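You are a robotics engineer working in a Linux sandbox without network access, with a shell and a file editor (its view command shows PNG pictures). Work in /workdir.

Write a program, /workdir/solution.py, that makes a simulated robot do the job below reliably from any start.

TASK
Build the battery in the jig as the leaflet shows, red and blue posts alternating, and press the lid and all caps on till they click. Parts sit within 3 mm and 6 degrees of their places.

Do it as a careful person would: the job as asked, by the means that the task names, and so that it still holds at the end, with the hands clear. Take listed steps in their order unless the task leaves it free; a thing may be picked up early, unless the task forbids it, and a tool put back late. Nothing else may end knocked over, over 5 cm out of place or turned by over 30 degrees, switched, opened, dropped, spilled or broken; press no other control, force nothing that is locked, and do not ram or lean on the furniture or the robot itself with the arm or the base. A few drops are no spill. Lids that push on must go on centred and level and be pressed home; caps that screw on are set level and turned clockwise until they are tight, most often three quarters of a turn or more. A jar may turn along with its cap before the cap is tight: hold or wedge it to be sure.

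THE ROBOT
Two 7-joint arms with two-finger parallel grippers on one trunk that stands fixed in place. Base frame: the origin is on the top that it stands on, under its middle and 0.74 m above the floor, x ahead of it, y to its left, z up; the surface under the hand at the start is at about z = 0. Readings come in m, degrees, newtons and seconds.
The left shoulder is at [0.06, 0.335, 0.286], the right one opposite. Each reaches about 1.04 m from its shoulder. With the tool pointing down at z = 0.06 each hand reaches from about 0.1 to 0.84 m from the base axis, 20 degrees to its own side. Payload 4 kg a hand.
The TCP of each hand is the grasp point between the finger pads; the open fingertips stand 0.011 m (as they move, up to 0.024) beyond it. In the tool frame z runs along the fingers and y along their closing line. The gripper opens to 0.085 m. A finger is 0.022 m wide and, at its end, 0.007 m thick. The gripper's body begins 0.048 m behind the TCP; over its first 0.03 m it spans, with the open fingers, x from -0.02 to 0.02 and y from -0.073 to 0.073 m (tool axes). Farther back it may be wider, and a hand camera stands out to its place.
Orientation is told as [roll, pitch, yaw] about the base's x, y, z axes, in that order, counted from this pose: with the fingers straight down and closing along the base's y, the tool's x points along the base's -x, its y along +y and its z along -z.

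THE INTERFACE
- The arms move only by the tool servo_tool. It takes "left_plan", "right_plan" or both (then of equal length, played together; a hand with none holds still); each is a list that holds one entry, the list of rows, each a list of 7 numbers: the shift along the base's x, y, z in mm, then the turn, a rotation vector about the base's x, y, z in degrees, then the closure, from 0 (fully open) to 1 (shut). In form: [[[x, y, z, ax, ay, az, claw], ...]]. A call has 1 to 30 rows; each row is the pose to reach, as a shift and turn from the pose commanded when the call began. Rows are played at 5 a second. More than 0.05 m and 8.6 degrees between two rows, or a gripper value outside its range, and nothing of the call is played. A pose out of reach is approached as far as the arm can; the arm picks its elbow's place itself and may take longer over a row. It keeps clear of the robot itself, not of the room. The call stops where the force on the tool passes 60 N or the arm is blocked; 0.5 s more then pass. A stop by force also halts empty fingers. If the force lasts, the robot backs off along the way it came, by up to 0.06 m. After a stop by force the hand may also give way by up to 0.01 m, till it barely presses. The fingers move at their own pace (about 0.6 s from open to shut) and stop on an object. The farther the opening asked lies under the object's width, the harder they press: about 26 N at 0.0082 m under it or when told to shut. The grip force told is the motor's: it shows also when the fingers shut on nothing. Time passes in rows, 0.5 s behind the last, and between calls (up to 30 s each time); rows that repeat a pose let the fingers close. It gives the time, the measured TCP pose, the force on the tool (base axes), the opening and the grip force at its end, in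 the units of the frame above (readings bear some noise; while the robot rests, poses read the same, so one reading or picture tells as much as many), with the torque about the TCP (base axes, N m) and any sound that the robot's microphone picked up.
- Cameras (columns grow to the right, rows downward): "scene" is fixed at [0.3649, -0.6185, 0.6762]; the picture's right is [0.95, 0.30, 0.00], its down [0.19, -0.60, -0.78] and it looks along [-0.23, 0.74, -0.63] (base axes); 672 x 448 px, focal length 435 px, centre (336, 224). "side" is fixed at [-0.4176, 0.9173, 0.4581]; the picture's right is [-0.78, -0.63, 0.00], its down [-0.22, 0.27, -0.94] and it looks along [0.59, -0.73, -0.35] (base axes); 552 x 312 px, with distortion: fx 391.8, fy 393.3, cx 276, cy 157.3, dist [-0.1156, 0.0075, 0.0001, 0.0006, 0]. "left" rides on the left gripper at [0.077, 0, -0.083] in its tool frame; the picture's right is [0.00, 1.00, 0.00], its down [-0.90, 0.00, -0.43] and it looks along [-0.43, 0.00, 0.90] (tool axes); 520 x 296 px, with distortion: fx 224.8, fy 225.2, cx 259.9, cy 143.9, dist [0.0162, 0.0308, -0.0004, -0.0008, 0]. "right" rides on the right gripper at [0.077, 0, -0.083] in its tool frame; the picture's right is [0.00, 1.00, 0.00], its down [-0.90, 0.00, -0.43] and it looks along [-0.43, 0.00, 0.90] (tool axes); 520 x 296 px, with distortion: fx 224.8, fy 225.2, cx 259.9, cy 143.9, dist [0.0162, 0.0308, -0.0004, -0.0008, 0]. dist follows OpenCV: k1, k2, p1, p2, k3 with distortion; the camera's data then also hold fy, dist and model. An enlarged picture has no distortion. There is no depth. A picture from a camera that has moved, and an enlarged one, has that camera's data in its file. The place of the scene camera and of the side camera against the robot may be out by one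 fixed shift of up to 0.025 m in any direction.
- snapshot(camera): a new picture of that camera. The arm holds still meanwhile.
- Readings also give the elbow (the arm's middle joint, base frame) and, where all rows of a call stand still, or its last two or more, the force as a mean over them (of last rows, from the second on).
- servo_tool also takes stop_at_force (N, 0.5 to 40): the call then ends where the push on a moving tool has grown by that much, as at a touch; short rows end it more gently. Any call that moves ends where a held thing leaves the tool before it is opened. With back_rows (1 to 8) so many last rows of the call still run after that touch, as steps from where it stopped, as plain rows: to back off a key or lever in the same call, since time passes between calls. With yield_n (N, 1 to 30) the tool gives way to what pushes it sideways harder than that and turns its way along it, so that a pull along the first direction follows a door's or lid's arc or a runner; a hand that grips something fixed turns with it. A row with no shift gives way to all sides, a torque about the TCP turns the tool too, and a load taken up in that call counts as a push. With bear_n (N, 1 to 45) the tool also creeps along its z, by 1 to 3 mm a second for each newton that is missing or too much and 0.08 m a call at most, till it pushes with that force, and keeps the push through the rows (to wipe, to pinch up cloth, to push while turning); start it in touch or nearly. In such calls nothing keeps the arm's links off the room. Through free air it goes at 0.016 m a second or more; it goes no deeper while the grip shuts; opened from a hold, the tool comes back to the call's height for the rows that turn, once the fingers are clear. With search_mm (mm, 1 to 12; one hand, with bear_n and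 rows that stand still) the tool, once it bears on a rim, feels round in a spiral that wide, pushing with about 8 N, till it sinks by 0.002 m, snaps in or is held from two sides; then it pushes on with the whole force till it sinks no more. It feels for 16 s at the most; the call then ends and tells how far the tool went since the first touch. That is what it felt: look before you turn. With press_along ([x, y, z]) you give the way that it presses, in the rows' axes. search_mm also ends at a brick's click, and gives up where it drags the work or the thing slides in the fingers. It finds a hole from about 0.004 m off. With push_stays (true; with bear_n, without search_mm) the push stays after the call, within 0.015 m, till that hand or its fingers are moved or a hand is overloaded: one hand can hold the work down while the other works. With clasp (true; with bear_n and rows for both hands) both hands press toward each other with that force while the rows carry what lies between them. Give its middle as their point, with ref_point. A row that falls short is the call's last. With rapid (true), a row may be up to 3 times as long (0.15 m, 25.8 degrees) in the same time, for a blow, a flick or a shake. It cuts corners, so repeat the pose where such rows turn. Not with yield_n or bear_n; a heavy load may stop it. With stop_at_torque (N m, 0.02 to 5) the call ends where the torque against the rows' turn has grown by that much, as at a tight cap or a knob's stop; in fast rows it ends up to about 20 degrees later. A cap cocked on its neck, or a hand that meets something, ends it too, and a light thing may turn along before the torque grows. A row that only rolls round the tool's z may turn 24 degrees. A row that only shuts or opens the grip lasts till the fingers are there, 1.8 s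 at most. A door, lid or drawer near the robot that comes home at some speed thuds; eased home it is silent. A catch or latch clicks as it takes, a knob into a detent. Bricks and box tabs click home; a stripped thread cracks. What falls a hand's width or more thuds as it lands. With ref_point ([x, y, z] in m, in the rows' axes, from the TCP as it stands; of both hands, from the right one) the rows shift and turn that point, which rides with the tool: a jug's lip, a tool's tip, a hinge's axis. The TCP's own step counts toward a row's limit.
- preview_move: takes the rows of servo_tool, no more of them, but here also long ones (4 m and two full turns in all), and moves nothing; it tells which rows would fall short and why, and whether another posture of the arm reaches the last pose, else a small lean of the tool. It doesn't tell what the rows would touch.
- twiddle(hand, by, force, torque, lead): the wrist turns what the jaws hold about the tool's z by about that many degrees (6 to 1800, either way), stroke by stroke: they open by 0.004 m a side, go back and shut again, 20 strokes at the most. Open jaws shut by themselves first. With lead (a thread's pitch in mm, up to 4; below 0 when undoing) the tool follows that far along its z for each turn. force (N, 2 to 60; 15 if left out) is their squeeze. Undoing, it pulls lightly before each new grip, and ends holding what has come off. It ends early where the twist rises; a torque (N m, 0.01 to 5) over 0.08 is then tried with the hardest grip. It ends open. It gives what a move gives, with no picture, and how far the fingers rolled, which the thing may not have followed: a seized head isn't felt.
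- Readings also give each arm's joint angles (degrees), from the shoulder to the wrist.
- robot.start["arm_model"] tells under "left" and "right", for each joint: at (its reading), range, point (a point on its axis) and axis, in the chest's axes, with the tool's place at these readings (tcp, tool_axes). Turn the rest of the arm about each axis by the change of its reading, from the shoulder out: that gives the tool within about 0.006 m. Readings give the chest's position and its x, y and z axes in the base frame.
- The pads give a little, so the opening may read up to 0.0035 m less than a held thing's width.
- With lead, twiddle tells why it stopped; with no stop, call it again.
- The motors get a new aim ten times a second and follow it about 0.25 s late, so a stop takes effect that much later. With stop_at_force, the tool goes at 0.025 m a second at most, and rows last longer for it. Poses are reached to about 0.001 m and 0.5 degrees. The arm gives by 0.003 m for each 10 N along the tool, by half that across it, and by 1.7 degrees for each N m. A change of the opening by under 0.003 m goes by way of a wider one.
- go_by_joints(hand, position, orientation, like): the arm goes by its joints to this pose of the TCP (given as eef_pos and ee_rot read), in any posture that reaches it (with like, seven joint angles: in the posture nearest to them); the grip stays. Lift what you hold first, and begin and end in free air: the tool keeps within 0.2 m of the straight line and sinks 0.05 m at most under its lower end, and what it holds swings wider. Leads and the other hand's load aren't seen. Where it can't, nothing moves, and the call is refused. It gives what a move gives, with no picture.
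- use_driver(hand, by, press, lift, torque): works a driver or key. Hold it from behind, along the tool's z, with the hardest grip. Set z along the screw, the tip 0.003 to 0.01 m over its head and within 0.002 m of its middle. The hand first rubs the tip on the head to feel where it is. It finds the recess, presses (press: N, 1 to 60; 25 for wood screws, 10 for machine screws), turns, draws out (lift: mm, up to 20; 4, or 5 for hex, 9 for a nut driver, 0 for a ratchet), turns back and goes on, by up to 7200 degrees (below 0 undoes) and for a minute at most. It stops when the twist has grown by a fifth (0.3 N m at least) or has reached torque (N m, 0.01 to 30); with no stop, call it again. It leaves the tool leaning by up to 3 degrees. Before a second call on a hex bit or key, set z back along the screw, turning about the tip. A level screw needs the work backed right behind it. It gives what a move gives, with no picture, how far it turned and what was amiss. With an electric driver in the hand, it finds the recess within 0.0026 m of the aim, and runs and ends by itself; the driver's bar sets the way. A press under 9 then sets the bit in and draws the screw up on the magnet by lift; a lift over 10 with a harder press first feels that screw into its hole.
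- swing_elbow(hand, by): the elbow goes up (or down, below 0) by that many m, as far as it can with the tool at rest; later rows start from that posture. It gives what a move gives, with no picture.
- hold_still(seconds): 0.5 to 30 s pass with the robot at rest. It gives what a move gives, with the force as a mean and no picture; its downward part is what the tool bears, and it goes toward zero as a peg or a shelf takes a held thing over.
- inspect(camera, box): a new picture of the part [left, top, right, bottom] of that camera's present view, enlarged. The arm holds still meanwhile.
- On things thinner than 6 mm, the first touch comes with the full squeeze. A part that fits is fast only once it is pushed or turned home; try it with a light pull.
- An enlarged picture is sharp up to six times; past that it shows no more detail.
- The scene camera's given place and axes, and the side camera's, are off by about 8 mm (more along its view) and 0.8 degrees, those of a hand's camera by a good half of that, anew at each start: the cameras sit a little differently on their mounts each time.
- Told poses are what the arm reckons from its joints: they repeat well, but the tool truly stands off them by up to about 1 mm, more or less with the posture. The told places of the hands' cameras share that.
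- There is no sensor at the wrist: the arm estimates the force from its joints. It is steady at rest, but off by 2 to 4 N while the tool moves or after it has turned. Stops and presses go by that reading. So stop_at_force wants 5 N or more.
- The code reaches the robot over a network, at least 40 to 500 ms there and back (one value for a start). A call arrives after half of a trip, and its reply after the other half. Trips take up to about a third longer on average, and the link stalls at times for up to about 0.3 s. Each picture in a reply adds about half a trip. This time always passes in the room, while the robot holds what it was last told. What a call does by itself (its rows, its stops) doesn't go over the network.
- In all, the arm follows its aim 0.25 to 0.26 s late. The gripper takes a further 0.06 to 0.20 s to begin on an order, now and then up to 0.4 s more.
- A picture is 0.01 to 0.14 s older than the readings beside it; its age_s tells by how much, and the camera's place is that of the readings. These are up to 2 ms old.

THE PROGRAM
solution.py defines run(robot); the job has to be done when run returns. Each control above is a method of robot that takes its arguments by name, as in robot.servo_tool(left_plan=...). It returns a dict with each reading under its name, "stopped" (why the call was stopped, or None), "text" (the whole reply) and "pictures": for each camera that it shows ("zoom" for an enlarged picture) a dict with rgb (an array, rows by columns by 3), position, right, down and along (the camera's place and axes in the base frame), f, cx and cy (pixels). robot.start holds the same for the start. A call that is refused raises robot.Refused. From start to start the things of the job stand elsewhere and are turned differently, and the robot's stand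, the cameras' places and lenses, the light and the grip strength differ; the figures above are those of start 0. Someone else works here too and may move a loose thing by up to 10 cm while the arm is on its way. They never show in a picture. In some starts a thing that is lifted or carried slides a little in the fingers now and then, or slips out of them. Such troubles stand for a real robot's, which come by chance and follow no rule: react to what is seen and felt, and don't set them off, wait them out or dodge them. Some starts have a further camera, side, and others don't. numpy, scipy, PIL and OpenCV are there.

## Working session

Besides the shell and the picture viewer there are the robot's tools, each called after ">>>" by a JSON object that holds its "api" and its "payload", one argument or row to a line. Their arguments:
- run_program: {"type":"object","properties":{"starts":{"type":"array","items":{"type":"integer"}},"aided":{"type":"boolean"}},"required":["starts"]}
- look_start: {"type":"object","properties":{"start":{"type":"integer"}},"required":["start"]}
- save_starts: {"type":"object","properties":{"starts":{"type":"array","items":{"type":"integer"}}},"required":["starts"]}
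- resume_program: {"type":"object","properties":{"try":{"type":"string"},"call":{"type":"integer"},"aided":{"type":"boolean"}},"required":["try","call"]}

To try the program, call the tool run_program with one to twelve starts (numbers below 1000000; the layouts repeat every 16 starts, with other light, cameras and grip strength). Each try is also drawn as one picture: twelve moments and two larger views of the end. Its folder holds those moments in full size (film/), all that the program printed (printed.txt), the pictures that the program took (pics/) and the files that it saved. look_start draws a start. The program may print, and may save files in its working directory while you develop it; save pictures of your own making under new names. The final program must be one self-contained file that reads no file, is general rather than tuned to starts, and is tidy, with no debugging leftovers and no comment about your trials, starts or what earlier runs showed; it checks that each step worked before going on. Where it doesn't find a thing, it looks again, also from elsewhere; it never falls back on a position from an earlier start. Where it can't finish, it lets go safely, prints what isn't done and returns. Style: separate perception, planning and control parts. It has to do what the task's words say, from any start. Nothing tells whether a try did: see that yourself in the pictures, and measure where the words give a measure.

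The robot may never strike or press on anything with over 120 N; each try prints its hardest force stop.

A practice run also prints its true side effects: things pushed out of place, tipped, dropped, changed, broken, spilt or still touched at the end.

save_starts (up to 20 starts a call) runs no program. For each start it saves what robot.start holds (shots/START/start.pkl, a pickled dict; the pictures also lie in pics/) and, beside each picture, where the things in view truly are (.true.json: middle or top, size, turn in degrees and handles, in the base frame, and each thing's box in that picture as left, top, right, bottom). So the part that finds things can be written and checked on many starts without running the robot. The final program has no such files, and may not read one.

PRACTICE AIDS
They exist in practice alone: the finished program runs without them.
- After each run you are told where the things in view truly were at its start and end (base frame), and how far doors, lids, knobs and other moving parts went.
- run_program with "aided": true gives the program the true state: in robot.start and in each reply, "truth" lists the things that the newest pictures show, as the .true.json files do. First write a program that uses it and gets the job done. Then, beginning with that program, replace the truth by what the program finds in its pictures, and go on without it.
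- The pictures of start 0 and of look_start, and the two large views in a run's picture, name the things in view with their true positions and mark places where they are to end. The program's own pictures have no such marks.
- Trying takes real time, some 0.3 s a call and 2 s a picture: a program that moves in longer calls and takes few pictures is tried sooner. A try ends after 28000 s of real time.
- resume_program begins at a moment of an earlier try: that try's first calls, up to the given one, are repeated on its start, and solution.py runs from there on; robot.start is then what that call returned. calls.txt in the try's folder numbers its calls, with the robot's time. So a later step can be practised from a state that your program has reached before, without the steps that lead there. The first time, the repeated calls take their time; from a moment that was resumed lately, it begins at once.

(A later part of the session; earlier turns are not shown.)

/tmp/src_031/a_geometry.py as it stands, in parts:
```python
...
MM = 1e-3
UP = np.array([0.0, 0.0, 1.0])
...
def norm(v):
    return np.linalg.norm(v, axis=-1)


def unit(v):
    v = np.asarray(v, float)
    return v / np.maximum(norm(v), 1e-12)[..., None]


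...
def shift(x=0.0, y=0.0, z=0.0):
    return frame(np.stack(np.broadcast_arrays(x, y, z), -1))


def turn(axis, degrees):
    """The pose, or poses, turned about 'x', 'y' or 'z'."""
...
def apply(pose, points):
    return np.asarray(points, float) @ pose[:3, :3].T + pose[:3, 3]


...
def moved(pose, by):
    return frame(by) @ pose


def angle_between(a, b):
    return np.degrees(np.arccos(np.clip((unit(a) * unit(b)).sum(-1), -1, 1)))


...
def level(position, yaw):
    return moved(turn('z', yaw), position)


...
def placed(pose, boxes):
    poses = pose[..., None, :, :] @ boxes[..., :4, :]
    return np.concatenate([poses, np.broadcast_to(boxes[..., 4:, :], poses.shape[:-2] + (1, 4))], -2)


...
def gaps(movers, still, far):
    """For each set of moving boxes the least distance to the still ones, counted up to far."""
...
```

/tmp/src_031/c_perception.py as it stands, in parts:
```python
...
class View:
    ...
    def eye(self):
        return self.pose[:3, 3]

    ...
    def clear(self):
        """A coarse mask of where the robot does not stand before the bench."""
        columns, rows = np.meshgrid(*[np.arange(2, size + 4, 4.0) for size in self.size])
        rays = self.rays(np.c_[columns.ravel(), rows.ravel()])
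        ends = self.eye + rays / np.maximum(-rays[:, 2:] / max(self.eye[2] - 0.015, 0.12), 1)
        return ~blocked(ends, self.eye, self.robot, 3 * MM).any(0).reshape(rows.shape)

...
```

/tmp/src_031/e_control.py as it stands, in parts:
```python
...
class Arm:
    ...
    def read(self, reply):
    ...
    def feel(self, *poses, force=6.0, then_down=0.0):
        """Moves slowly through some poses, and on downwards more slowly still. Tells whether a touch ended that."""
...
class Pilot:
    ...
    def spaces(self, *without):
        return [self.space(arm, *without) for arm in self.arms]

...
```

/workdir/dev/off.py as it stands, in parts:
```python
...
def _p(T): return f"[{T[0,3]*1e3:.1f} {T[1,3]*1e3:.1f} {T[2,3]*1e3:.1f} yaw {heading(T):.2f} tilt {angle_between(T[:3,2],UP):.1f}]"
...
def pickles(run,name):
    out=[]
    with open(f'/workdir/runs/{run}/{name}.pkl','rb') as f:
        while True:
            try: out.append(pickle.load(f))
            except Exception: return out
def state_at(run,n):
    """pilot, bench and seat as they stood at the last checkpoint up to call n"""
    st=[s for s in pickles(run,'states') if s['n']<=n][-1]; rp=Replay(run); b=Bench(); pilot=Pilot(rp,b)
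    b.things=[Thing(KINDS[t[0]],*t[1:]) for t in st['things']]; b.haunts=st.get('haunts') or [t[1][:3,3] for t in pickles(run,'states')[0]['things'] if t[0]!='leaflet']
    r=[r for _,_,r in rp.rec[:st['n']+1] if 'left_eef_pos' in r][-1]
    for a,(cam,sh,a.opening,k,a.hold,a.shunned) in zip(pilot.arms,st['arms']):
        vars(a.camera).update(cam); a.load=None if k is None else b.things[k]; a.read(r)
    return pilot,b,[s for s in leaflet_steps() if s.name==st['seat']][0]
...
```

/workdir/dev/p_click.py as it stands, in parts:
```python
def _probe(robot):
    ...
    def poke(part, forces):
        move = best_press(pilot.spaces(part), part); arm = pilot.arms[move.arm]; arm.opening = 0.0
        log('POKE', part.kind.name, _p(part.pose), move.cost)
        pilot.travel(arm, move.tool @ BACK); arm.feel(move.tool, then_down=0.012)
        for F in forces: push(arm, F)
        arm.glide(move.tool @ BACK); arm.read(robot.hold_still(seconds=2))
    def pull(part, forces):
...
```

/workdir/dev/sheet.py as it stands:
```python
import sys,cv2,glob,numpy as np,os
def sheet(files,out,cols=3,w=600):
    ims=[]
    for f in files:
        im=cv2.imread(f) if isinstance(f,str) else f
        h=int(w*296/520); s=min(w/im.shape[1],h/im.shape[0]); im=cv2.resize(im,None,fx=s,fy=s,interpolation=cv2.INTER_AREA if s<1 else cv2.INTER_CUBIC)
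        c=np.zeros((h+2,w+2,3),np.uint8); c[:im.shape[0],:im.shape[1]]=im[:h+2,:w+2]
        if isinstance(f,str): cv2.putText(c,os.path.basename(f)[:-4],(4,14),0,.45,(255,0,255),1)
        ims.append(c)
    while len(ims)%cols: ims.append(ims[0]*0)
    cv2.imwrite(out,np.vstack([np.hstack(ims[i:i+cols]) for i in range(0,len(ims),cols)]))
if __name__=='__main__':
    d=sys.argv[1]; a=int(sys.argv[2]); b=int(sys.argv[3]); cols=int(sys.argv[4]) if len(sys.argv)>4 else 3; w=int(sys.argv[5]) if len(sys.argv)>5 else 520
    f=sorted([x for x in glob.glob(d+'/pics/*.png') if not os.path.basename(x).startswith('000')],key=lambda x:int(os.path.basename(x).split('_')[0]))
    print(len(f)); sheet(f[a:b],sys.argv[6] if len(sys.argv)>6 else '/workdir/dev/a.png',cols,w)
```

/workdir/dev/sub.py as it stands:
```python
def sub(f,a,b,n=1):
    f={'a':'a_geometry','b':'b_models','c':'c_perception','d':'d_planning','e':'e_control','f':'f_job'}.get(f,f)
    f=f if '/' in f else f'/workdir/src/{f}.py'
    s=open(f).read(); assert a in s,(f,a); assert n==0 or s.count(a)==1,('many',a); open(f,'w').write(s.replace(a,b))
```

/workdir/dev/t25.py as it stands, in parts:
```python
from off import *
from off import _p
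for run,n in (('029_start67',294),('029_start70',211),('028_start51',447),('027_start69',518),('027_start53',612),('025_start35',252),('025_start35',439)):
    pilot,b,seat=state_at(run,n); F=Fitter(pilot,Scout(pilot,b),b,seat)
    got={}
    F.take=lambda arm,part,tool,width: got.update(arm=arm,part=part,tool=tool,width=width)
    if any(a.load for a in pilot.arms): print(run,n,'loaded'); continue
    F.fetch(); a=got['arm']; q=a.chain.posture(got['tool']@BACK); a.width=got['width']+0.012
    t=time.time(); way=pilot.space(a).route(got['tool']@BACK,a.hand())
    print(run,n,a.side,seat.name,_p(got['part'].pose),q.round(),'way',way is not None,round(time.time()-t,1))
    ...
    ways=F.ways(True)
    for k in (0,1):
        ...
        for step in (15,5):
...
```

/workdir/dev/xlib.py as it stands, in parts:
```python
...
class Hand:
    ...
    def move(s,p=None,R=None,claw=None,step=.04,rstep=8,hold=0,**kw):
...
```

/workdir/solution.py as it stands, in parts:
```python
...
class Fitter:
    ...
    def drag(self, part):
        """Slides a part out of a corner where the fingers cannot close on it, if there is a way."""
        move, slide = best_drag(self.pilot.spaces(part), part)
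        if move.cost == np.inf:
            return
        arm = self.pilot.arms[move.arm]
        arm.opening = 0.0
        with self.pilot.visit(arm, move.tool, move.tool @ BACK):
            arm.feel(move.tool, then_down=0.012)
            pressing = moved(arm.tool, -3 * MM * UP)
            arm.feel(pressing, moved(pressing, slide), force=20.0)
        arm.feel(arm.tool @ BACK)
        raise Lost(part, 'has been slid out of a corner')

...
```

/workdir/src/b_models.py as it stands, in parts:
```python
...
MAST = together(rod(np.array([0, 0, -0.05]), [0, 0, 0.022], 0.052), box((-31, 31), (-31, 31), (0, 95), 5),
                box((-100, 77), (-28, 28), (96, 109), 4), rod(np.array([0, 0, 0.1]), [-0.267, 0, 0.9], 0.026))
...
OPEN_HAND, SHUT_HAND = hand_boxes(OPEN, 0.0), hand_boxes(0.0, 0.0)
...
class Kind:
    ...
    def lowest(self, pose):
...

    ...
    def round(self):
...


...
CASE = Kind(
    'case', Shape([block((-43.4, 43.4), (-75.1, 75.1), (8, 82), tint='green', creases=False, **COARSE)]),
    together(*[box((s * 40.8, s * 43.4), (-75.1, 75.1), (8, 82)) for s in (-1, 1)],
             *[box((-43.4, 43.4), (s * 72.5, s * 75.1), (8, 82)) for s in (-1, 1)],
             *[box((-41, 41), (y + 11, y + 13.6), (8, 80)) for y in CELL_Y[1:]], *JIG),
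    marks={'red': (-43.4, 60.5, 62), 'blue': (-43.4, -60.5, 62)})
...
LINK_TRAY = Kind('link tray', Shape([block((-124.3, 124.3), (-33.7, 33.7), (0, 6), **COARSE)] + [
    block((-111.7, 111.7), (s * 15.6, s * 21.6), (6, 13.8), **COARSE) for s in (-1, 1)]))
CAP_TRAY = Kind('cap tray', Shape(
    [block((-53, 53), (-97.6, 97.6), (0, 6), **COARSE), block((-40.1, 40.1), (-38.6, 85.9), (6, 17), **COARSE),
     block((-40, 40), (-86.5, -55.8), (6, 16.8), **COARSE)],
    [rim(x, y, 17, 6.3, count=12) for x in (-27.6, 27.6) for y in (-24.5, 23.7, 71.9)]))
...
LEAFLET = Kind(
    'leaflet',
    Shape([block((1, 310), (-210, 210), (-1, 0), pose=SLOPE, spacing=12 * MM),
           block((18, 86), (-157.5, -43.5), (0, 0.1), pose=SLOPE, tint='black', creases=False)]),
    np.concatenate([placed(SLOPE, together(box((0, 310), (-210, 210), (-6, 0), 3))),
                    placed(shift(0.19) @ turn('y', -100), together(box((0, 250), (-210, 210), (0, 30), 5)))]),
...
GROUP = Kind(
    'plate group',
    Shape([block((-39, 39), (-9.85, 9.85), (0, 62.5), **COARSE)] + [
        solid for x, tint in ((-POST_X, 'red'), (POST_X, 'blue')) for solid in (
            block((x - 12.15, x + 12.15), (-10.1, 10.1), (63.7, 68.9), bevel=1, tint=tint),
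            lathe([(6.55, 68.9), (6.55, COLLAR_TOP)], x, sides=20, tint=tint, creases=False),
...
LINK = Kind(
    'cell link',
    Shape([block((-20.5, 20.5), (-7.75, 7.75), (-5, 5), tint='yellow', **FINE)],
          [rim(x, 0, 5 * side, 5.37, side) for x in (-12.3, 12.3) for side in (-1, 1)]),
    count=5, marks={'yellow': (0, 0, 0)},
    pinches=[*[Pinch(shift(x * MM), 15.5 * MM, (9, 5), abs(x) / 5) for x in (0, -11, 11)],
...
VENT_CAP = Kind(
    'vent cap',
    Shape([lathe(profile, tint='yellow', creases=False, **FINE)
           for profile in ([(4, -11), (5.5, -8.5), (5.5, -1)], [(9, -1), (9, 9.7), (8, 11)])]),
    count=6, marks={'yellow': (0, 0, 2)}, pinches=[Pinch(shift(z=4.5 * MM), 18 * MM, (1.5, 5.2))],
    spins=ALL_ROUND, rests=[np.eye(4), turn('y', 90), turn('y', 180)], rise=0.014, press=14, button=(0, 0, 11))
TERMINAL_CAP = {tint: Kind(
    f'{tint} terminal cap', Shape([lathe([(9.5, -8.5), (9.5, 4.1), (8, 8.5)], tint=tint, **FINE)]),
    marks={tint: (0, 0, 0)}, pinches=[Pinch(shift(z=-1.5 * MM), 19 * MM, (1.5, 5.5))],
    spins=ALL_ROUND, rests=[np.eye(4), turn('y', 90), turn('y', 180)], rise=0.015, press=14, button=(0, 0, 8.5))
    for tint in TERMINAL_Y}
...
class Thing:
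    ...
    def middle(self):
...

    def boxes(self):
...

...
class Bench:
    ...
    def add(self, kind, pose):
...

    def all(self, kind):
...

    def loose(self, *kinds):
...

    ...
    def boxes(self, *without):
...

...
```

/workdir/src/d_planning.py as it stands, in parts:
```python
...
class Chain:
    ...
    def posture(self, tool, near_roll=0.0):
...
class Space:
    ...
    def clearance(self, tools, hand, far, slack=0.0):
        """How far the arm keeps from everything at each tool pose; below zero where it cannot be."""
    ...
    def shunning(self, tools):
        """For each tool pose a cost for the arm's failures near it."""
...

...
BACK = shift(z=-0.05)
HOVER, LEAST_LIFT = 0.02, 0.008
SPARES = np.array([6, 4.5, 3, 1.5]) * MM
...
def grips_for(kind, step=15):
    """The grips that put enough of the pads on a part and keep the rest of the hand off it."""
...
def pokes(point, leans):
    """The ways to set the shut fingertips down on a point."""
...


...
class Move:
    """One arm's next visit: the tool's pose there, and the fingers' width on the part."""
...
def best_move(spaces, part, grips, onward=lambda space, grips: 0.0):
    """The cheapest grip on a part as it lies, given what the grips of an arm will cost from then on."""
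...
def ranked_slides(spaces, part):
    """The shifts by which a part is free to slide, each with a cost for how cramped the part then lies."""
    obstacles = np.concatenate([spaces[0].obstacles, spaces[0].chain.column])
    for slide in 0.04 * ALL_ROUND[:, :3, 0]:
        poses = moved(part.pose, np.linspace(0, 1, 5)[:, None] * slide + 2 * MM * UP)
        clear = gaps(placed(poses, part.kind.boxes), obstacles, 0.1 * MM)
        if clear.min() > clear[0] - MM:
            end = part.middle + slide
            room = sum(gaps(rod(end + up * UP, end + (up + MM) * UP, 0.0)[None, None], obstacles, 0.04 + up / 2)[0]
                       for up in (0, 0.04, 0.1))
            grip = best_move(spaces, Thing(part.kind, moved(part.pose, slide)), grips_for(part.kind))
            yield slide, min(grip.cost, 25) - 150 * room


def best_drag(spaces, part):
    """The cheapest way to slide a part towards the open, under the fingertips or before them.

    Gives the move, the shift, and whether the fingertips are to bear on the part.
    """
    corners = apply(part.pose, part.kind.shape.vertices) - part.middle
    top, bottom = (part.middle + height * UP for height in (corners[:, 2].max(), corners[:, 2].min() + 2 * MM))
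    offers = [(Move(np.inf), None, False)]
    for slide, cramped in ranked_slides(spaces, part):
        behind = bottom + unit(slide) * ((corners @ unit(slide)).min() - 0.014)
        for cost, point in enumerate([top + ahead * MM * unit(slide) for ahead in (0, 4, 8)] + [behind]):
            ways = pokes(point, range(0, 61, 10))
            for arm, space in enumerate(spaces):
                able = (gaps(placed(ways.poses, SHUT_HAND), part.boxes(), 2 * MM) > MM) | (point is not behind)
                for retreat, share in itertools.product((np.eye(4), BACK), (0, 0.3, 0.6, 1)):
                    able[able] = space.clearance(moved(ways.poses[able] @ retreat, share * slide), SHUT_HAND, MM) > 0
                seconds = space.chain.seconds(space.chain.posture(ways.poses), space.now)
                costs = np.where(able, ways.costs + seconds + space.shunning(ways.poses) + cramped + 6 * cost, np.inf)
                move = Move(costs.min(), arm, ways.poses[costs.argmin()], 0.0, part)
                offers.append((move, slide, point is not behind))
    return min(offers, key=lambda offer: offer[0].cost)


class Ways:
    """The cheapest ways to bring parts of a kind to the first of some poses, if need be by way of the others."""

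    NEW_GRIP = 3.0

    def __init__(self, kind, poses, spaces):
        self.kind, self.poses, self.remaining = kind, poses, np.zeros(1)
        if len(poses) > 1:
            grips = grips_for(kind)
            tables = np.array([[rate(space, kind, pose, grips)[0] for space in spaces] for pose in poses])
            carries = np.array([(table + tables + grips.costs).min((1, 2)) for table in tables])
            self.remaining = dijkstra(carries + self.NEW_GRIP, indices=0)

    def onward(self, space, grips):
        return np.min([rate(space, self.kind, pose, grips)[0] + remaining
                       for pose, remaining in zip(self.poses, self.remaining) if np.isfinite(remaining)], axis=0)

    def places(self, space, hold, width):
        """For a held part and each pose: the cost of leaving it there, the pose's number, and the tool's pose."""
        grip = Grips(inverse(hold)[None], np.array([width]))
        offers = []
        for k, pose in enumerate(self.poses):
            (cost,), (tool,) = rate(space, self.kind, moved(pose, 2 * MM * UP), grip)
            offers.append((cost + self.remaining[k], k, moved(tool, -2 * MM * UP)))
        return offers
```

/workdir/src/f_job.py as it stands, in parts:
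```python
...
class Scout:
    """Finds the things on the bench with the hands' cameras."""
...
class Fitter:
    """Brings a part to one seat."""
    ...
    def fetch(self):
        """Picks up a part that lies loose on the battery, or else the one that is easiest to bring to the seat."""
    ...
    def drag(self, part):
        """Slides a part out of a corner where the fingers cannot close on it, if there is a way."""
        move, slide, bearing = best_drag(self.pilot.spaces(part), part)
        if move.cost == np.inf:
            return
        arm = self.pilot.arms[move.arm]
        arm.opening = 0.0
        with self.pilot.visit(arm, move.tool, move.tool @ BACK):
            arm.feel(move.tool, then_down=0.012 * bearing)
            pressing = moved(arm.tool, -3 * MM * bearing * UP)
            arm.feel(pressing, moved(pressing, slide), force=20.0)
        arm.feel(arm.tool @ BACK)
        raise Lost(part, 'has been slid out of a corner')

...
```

```bash
cd /workdir/dev && cat > t33.py <<'E'
from off import *
from off import _p
rng=np.random.default_rng(int(sys.argv[1]))
runs=[os.path.basename(r) for r in sorted(glob.glob('/workdir/runs/029_*'))]
for i in range(14):
    run=runs[rng.integers(len(runs))]; S=pickles(run,'states'); kind=[VENT_CAP,LINK,TERMINAL_CAP['red'],GROUP][rng.integers(4)]
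    S=[s for s in S if s['seat'].startswith(kind.name) and all(a[3] is None for a in s['arms'])]
    if not S: continue
    pilot,b,seat=state_at(run,S[0]['n']); F=Fitter(pilot,Scout(pilot,b),b,seat)
    for p in b.loose(kind): b.things.remove(p)
    case=b.all(CASE)[0]; col=min(pilot.arms,key=lambda a:norm((a.chain.shoulder-case.middle)[:2])).chain
    for _ in range(100):
        az=rng.uniform(-110,110); R=turn('z',rng.uniform(0,360))@kind.rests[rng.integers(min(len(kind.rests),3))]; u=turn('z',az)[:3,0]
        V=apply(R,kind.shape.vertices); V=np.concatenate([V*t+V[rng.permutation(len(V))]*(1-t) for t in np.linspace(0,1,200)])
        r=next(r for r in np.arange(.04,.2,.0005) if norm((V+u*r-apply(R,kind.shape.middle))[:,:2]).min()>0.0445)
        pose=moved(R,(col.shoulder+u*r-apply(R,kind.shape.middle))*[1,1,0])
        if gaps(placed(moved(pose,MM*UP),kind.boxes)[None],b.boxes(),MM)[0]>0: break
    part=b.add(kind,pose); got={}
    F.take=lambda arm,part,tool,width: got.update(arm=arm,part=part,tool=tool,width=width)
    def drag(part):
        m,s,be=best_drag(pilot.spaces(part),part); got.update(drag=(round(m.cost,1),s,be))
    F.drag=drag; t=time.time()
    try: F.fetch(); r=f"pinch w {got['width']} lean {angle_between(got['tool'][:3,2],-UP):.0f}"
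    except Hopeless: r=got['drag']
    print(run,kind.name,round(az),_p(pose),r,round(time.time()-t,1),flush=True)
E
python3 t33.py 1 > /tmp/a.txt & python3 t33.py 2; wait; cat /tmp/a.txt
```

```text
029_start74 cell link 29 [115.8 -300.0 5.0 yaw -105.58 tilt 0.0] (inf, None, False) 6.6
029_start72 vent cap 1 [113.9 330.8 11.0 yaw 79.07 tilt 0.0] (inf, None, False) 15.0
029_start72 red terminal cap -19 [111.5 312.5 8.5 yaw -74.58 tilt 180.0] (inf, None, False) 13.1
029_start63 red terminal cap 19 [111.4 -312.1 8.5 yaw -1.18 tilt 0.0] (inf, None, False) 9.9
029_start67 plate group -108 [33.5 -410.9 0.0 yaw 59.66 tilt 0.0] pinch w 0.0202 lean 45 4.8
029_start64 cell link 84 [65.5 380.6 7.8 yaw -173.15 tilt 90.0] (inf, None, False) 10.2
029_start73 cell link -99 [49.1 -395.5 5.0 yaw 59.99 tilt 0.0] pinch w 0.0155 lean 45 7.9
029_start75 vent cap -106 [44.5 277.2 9.0 yaw -62.71 tilt 90.0] (inf, None, False) 12.0
029_start73 vent cap -99 [50.2 -387.6 9.0 yaw 39.81 tilt 90.0] (np.float64(14.5), array([-0.02  , -0.0346,  0.    ]), True) 6.9
029_start71 plate group 89 [61.9 -252.4 0.0 yaw -131.41 tilt 0.0] pinch w 0.0202 lean 30 4.8
029_start64 vent cap 59 [90.3 380.0 9.0 yaw -87.94 tilt 90.0] (np.float64(17.5), array([0.0104, 0.0386, 0.    ]), True) 5.6
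029_start67 cell link -98 [50.9 -395.5 5.0 yaw -107.53 tilt 0.0] pinch w 0.0155 lean 45 6.2
029_start67 plate group -99 [46.1 -413.0 0.0 yaw -96.29 tilt 0.0] pinch w 0.0202 lean 45 4.7
029_start75 red terminal cap -96 [54.4 276.3 8.5 yaw -102.72 tilt 180.0] (inf, None, False) 12.7
029_start73 plate group -104 [39.6 -412.5 0.0 yaw -119.81 tilt 0.0] pinch w 0.0202 lean 45 6.3
029_start72 cell link -40 [99.1 297.3 7.8 yaw 36.42 tilt 90.0] (inf, None, False) 17.0
029_start70 cell link 55 [97.7 -276.2 7.8 yaw -103.05 tilt 90.0] (inf, None, False) 8.0
029_start66 red terminal cap 62 [86.5 379.2 9.5 yaw -61.20 tilt 90.0] (inf, None, False) 9.3
029_start72 vent cap 99 [50.4 387.2 9.0 yaw -37.80 tilt 90.0] (inf, None, False) 9.3
029_start70 cell link 70 [78.6 -278.6 7.8 yaw 136.48 tilt 90.0] (inf, None, False) 9.1
029_start74 vent cap 84 [65.7 -276.6 11.0 yaw -110.39 tilt 0.0] pinch w 0.018000000000000002 lean 40 7.3
029_start65 plate group -100 [44.8 246.6 0.0 yaw -83.11 tilt 0.0] pinch w 0.0202 lean 45 7.0
029_start72 plate group 110 [31.2 409.0 0.0 yaw 86.84 tilt 0.0] pinch w 0.0202 lean 45 7.0
029_start74 vent cap 48 [96.0 -290.1 11.0 yaw -52.68 tilt 0.0] (inf, None, False) 15.2
```

```bash
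cd /workdir && python3 - <<'E'
exec(open('dev/sub.py').read())
sub('d','clear.min() > clear[0] - MM:','clear.min() > clear[0] - 3 * MM:')
sub('d','''        for cost, point in enumerate([top + ahead * MM * unit(slide) for ahead in (0, 4, 8)] + [behind]):
''','''        points = [top + ahead * MM * unit(slide) for ahead in (0, 4, 8)]
        points += [behind + aside * MM * np.cross(UP, unit(slide)) for aside in (0, -5, 5)]
        for cost, point in enumerate(points):
''')
s=open('src/d_planning.py').read().replace('(point is not behind)','(cost < 3)').replace('point is not behind','cost < 3'); open('src/d_planning.py','w').write(s)
E
cd dev; python3 t33.py 1 > /tmp/a.txt & python3 t33.py 2 | grep -v pinch; wait; grep -v pinch /tmp/a.txt
```

```text
029_start74 cell link 29 [115.8 -300.0 5.0 yaw -105.58 tilt 0.0] (inf, None, False) 6.5
029_start72 vent cap 1 [113.9 330.8 11.0 yaw 79.07 tilt 0.0] (inf, None, False) 19.5
029_start72 red terminal cap -19 [111.5 312.5 8.5 yaw -74.58 tilt 180.0] (inf, None, False) 13.3
029_start63 red terminal cap 19 [111.4 -312.1 8.5 yaw -1.18 tilt 0.0] (inf, None, False) 8.6
029_start64 cell link 84 [65.5 380.6 7.8 yaw -173.15 tilt 90.0] (inf, None, False) 10.9
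029_start75 vent cap -106 [44.5 277.2 9.0 yaw -62.71 tilt 90.0] (inf, None, False) 11.6
029_start73 vent cap -99 [50.2 -387.6 9.0 yaw 39.81 tilt 90.0] (np.float64(14.5), array([-0.02  , -0.0346,  0.    ]), True) 6.4
029_start64 vent cap 59 [90.3 380.0 9.0 yaw -87.94 tilt 90.0] (np.float64(17.5), array([0.0104, 0.0386, 0.    ]), True) 7.7
029_start75 red terminal cap -96 [54.4 276.3 8.5 yaw -102.72 tilt 180.0] (inf, None, False) 13.3
029_start72 cell link -40 [99.1 297.3 7.8 yaw 36.42 tilt 90.0] (inf, None, False) 15.7
029_start70 cell link 55 [97.7 -276.2 7.8 yaw -103.05 tilt 90.0] (inf, None, False) 7.7
029_start66 red terminal cap 62 [86.5 379.2 9.5 yaw -61.20 tilt 90.0] (inf, None, False) 9.5
029_start72 vent cap 99 [50.4 387.2 9.0 yaw -37.80 tilt 90.0] (np.float64(53.4), array([-0.04,  0.  ,  0.  ]), False) 9.7
029_start70 cell link 70 [78.6 -278.6 7.8 yaw 136.48 tilt 90.0] (inf, None, False) 8.8
029_start74 vent cap 48 [96.0 -290.1 11.0 yaw -52.68 tilt 0.0] (inf, None, False) 15.4
```

```bash
cd /workdir/dev && cat > t34.py <<'E'
from off import *
from off import _p
for run,kind,pose in (('029_start72',VENT_CAP,level([.1139,.3308,.011],0)),('029_start66',TERMINAL_CAP['red'],level([.0865,.3792,.0095],-61.2)@turn('y',90)),('029_start64',LINK,level([.0655,.3806,.0078],-173)@turn('x',90)),('029_start75',TERMINAL_CAP['red'],level([.0544,.2763,.0085],0))):
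    S=[s for s in pickles(run,'states') if s['seat'].startswith(kind.name) and all(a[3] is None for a in s['arms'])]
    pilot,b,seat=state_at(run,S[0]['n']); part=b.add(kind,pose)
    print(run,[(t.kind.name,_p(t.pose)) for t in b.things if t.kind in(CASE,LINK_TRAY,CAP_TRAY,LEAFLET)])
    spaces=pilot.spaces(part)
    for sp in spaces: sp.obstacles=np.concatenate([MAST,spaces[sp is spaces[0]].chain.column])
    print('  bare: grip',best_move(spaces,part,grips_for(kind,5)).cost,'drag',[(m.cost,s,be) for m,s,be in [best_drag(spaces,part)]])
E
python3 t34.py
```

```text
029_start72 [('case', '[199.5 200.4 0.2 yaw -0.02 tilt 0.0]'), ('leaflet', '[402.6 183.8 -0.4 yaw 13.92 tilt 0.0]'), ('cap tray', '[119.2 -140.5 0.2 yaw -0.28 tilt 0.0]'), ('link tray', '[179.6 24.3 -0.6 yaw -0.03 tilt 0.0]')]
  bare: grip 4.272216973051911 drag [(np.float64(34.93824583240654), array([0.  , 0.04, 0.  ]), False)]
029_start66 [('case', '[199.3 150.2 0.7 yaw 0.00 tilt 0.0]'), ('leaflet', '[378.1 57.3 -0.4 yaw 2.84 tilt 0.0]'), ('cap tray', '[118.4 -190.2 0.2 yaw -0.21 tilt 0.0]'), ('link tray', '[179.0 -25.6 -0.5 yaw -0.08 tilt 0.0]')]
  bare: grip inf drag [(np.float64(15.898932226510349), array([0.02  , 0.0346, 0.    ]), True)]
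029_start64 [('case', '[200.4 200.5 0.4 yaw 0.00 tilt 0.0]'), ('leaflet', '[393.5 302.4 -0.4 yaw -1.39 tilt 0.0]'), ('cap tray', '[120.9 -139.5 0.1 yaw -0.30 tilt 0.0]'), ('link tray', '[181.2 24.4 -0.6 yaw -0.11 tilt 0.0]')]
  bare: grip inf drag [(inf, None, False)]
029_start75 [('case', '[199.1 199.3 -0.1 yaw 0.10 tilt 0.0]'), ('leaflet', '[380.3 287.4 -0.4 yaw 3.89 tilt 0.0]'), ('cap tray', '[119.9 -141.5 0.1 yaw -0.20 tilt 0.0]'), ('link tray', '[180.0 23.3 -0.9 yaw 0.08 tilt 0.0]')]
  bare: grip inf drag [(inf, None, False)]
```

```bash
cd /workdir && python3 - <<'E'
exec(open('dev/sub.py').read())
s=open('src/d_planning.py').read()
old=s[s.index('def best_drag'):s.index('class Ways')]
new='''def best_drag(spaces, part):
    """The cheapest way to slide a part towards the open under a fingertip: the move, and the shift."""
    top = np.r_[part.middle[:2], 2 * part.middle[2] - part.kind.lowest(part.pose)]
    offers = [(Move(np.inf), None)]
    for ahead, (slide, cramped) in itertools.product((0, 4, 8), ranked_slides(spaces, part)):
        ways = pokes(top + ahead * MM * unit(slide), range(0, 61, 6))
        for arm, space in enumerate(spaces):
            able = np.ones(len(ways.poses), bool)
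            for retreat, share in itertools.product((np.eye(4), BACK), (0, 0.5, 1)):
                able[able] = space.clearance(moved(ways.poses[able] @ retreat, share * slide), SHUT_HAND, MM) > 0
            seconds = space.chain.seconds(space.chain.posture(ways.poses), space.now)
            costs = np.where(able, ways.costs + seconds + space.shunning(ways.poses) + cramped + 3 * ahead, np.inf)
            offers.append((Move(costs.min(), arm, ways.poses[costs.argmin()], 0.0, part), slide))
    return min(offers, key=lambda offer: offer[0].cost)


'''
sub('d',old,new)
sub('d','clear[0] - 3 * MM:','clear[0] - MM:')
sub('f','''        move, slide, bearing = best_drag(self.pilot.spaces(part), part)''','''        move, slide = best_drag(self.pilot.spaces(part), part)''')
sub('f','''            arm.feel(move.tool, then_down=0.012 * bearing)
            pressing = moved(arm.tool, -3 * MM * bearing * UP)
''','''            arm.feel(move.tool, then_down=0.012)
            pressing = moved(arm.tool, -3 * MM * UP)
''')
sub('d','HOVER, LEAST_LIFT = 0.02, 0.008','HOVER, LEAST_LIFT = 0.02, 0.006')
E
python3 build.py; cd dev; time python3 t25.py | grep -v "^ *\[\|^\[" | head -30
```

```text
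2305 lines
029_start67 294 left cell link 2-3 [16.2 -225.2 5.0 yaw 172.08 tilt 180.0] [ -94.   38.  103.   -3.   24. -174.] way True 0.3
   arm 0 15 11.9 [ -94.   45.  101.   -3.   19. -173.]
   arm 0 5 11.2 [ -94.   46.   95.   -1.   28. -175.]
   arm 1 15 14.8 [ 95.  40. 141.  13.  29. 180.]
   arm 1 5 14.8 [ 95.  40. 141.  13.  29. 180.]
029_start70 211 right plate group in cell 6 [119.8 -155.4 12.2 yaw 96.74 tilt 85.1] [ 161.   51.  126.  -28.   58. -178.] way True 6.5
   arm 0 15 37.9 [ -99.   48.   89.   12.   49. -113.]
   arm 0 5 37.9 [ -99.   48.   89.   12.   49. -113.]
   arm 1 15 26.8 [ 157.   56.  131.  -35.   49. -171.]
   arm 1 5 26.8 [ 157.   56.  131.  -35.   49. -171.]
028_start51 447 loaded
027_start69 518 loaded
027_start53 612 loaded
025_start35 252 right cell link 5-6 [153.2 30.3 5.0 yaw -179.43 tilt 0.0] [ 75.  29. 120.  -0.  31. -15.] way True 0.1
   arm 0 15 19.0 [ -73.   33.  130.    0.   17. -164.]
   arm 0 5 13.9 [ -74.   35.  126.    3.   24. -168.]
   arm 1 15 11.7 [ 75.  36. 121.  -0.  22. -15.]
   arm 1 5 11.7 [ 75.  36. 121.  -0.  22. -15.]
025_start35 439 loaded
real	0m29.320s
user	0m28.975s
sys	0m0.472s
```

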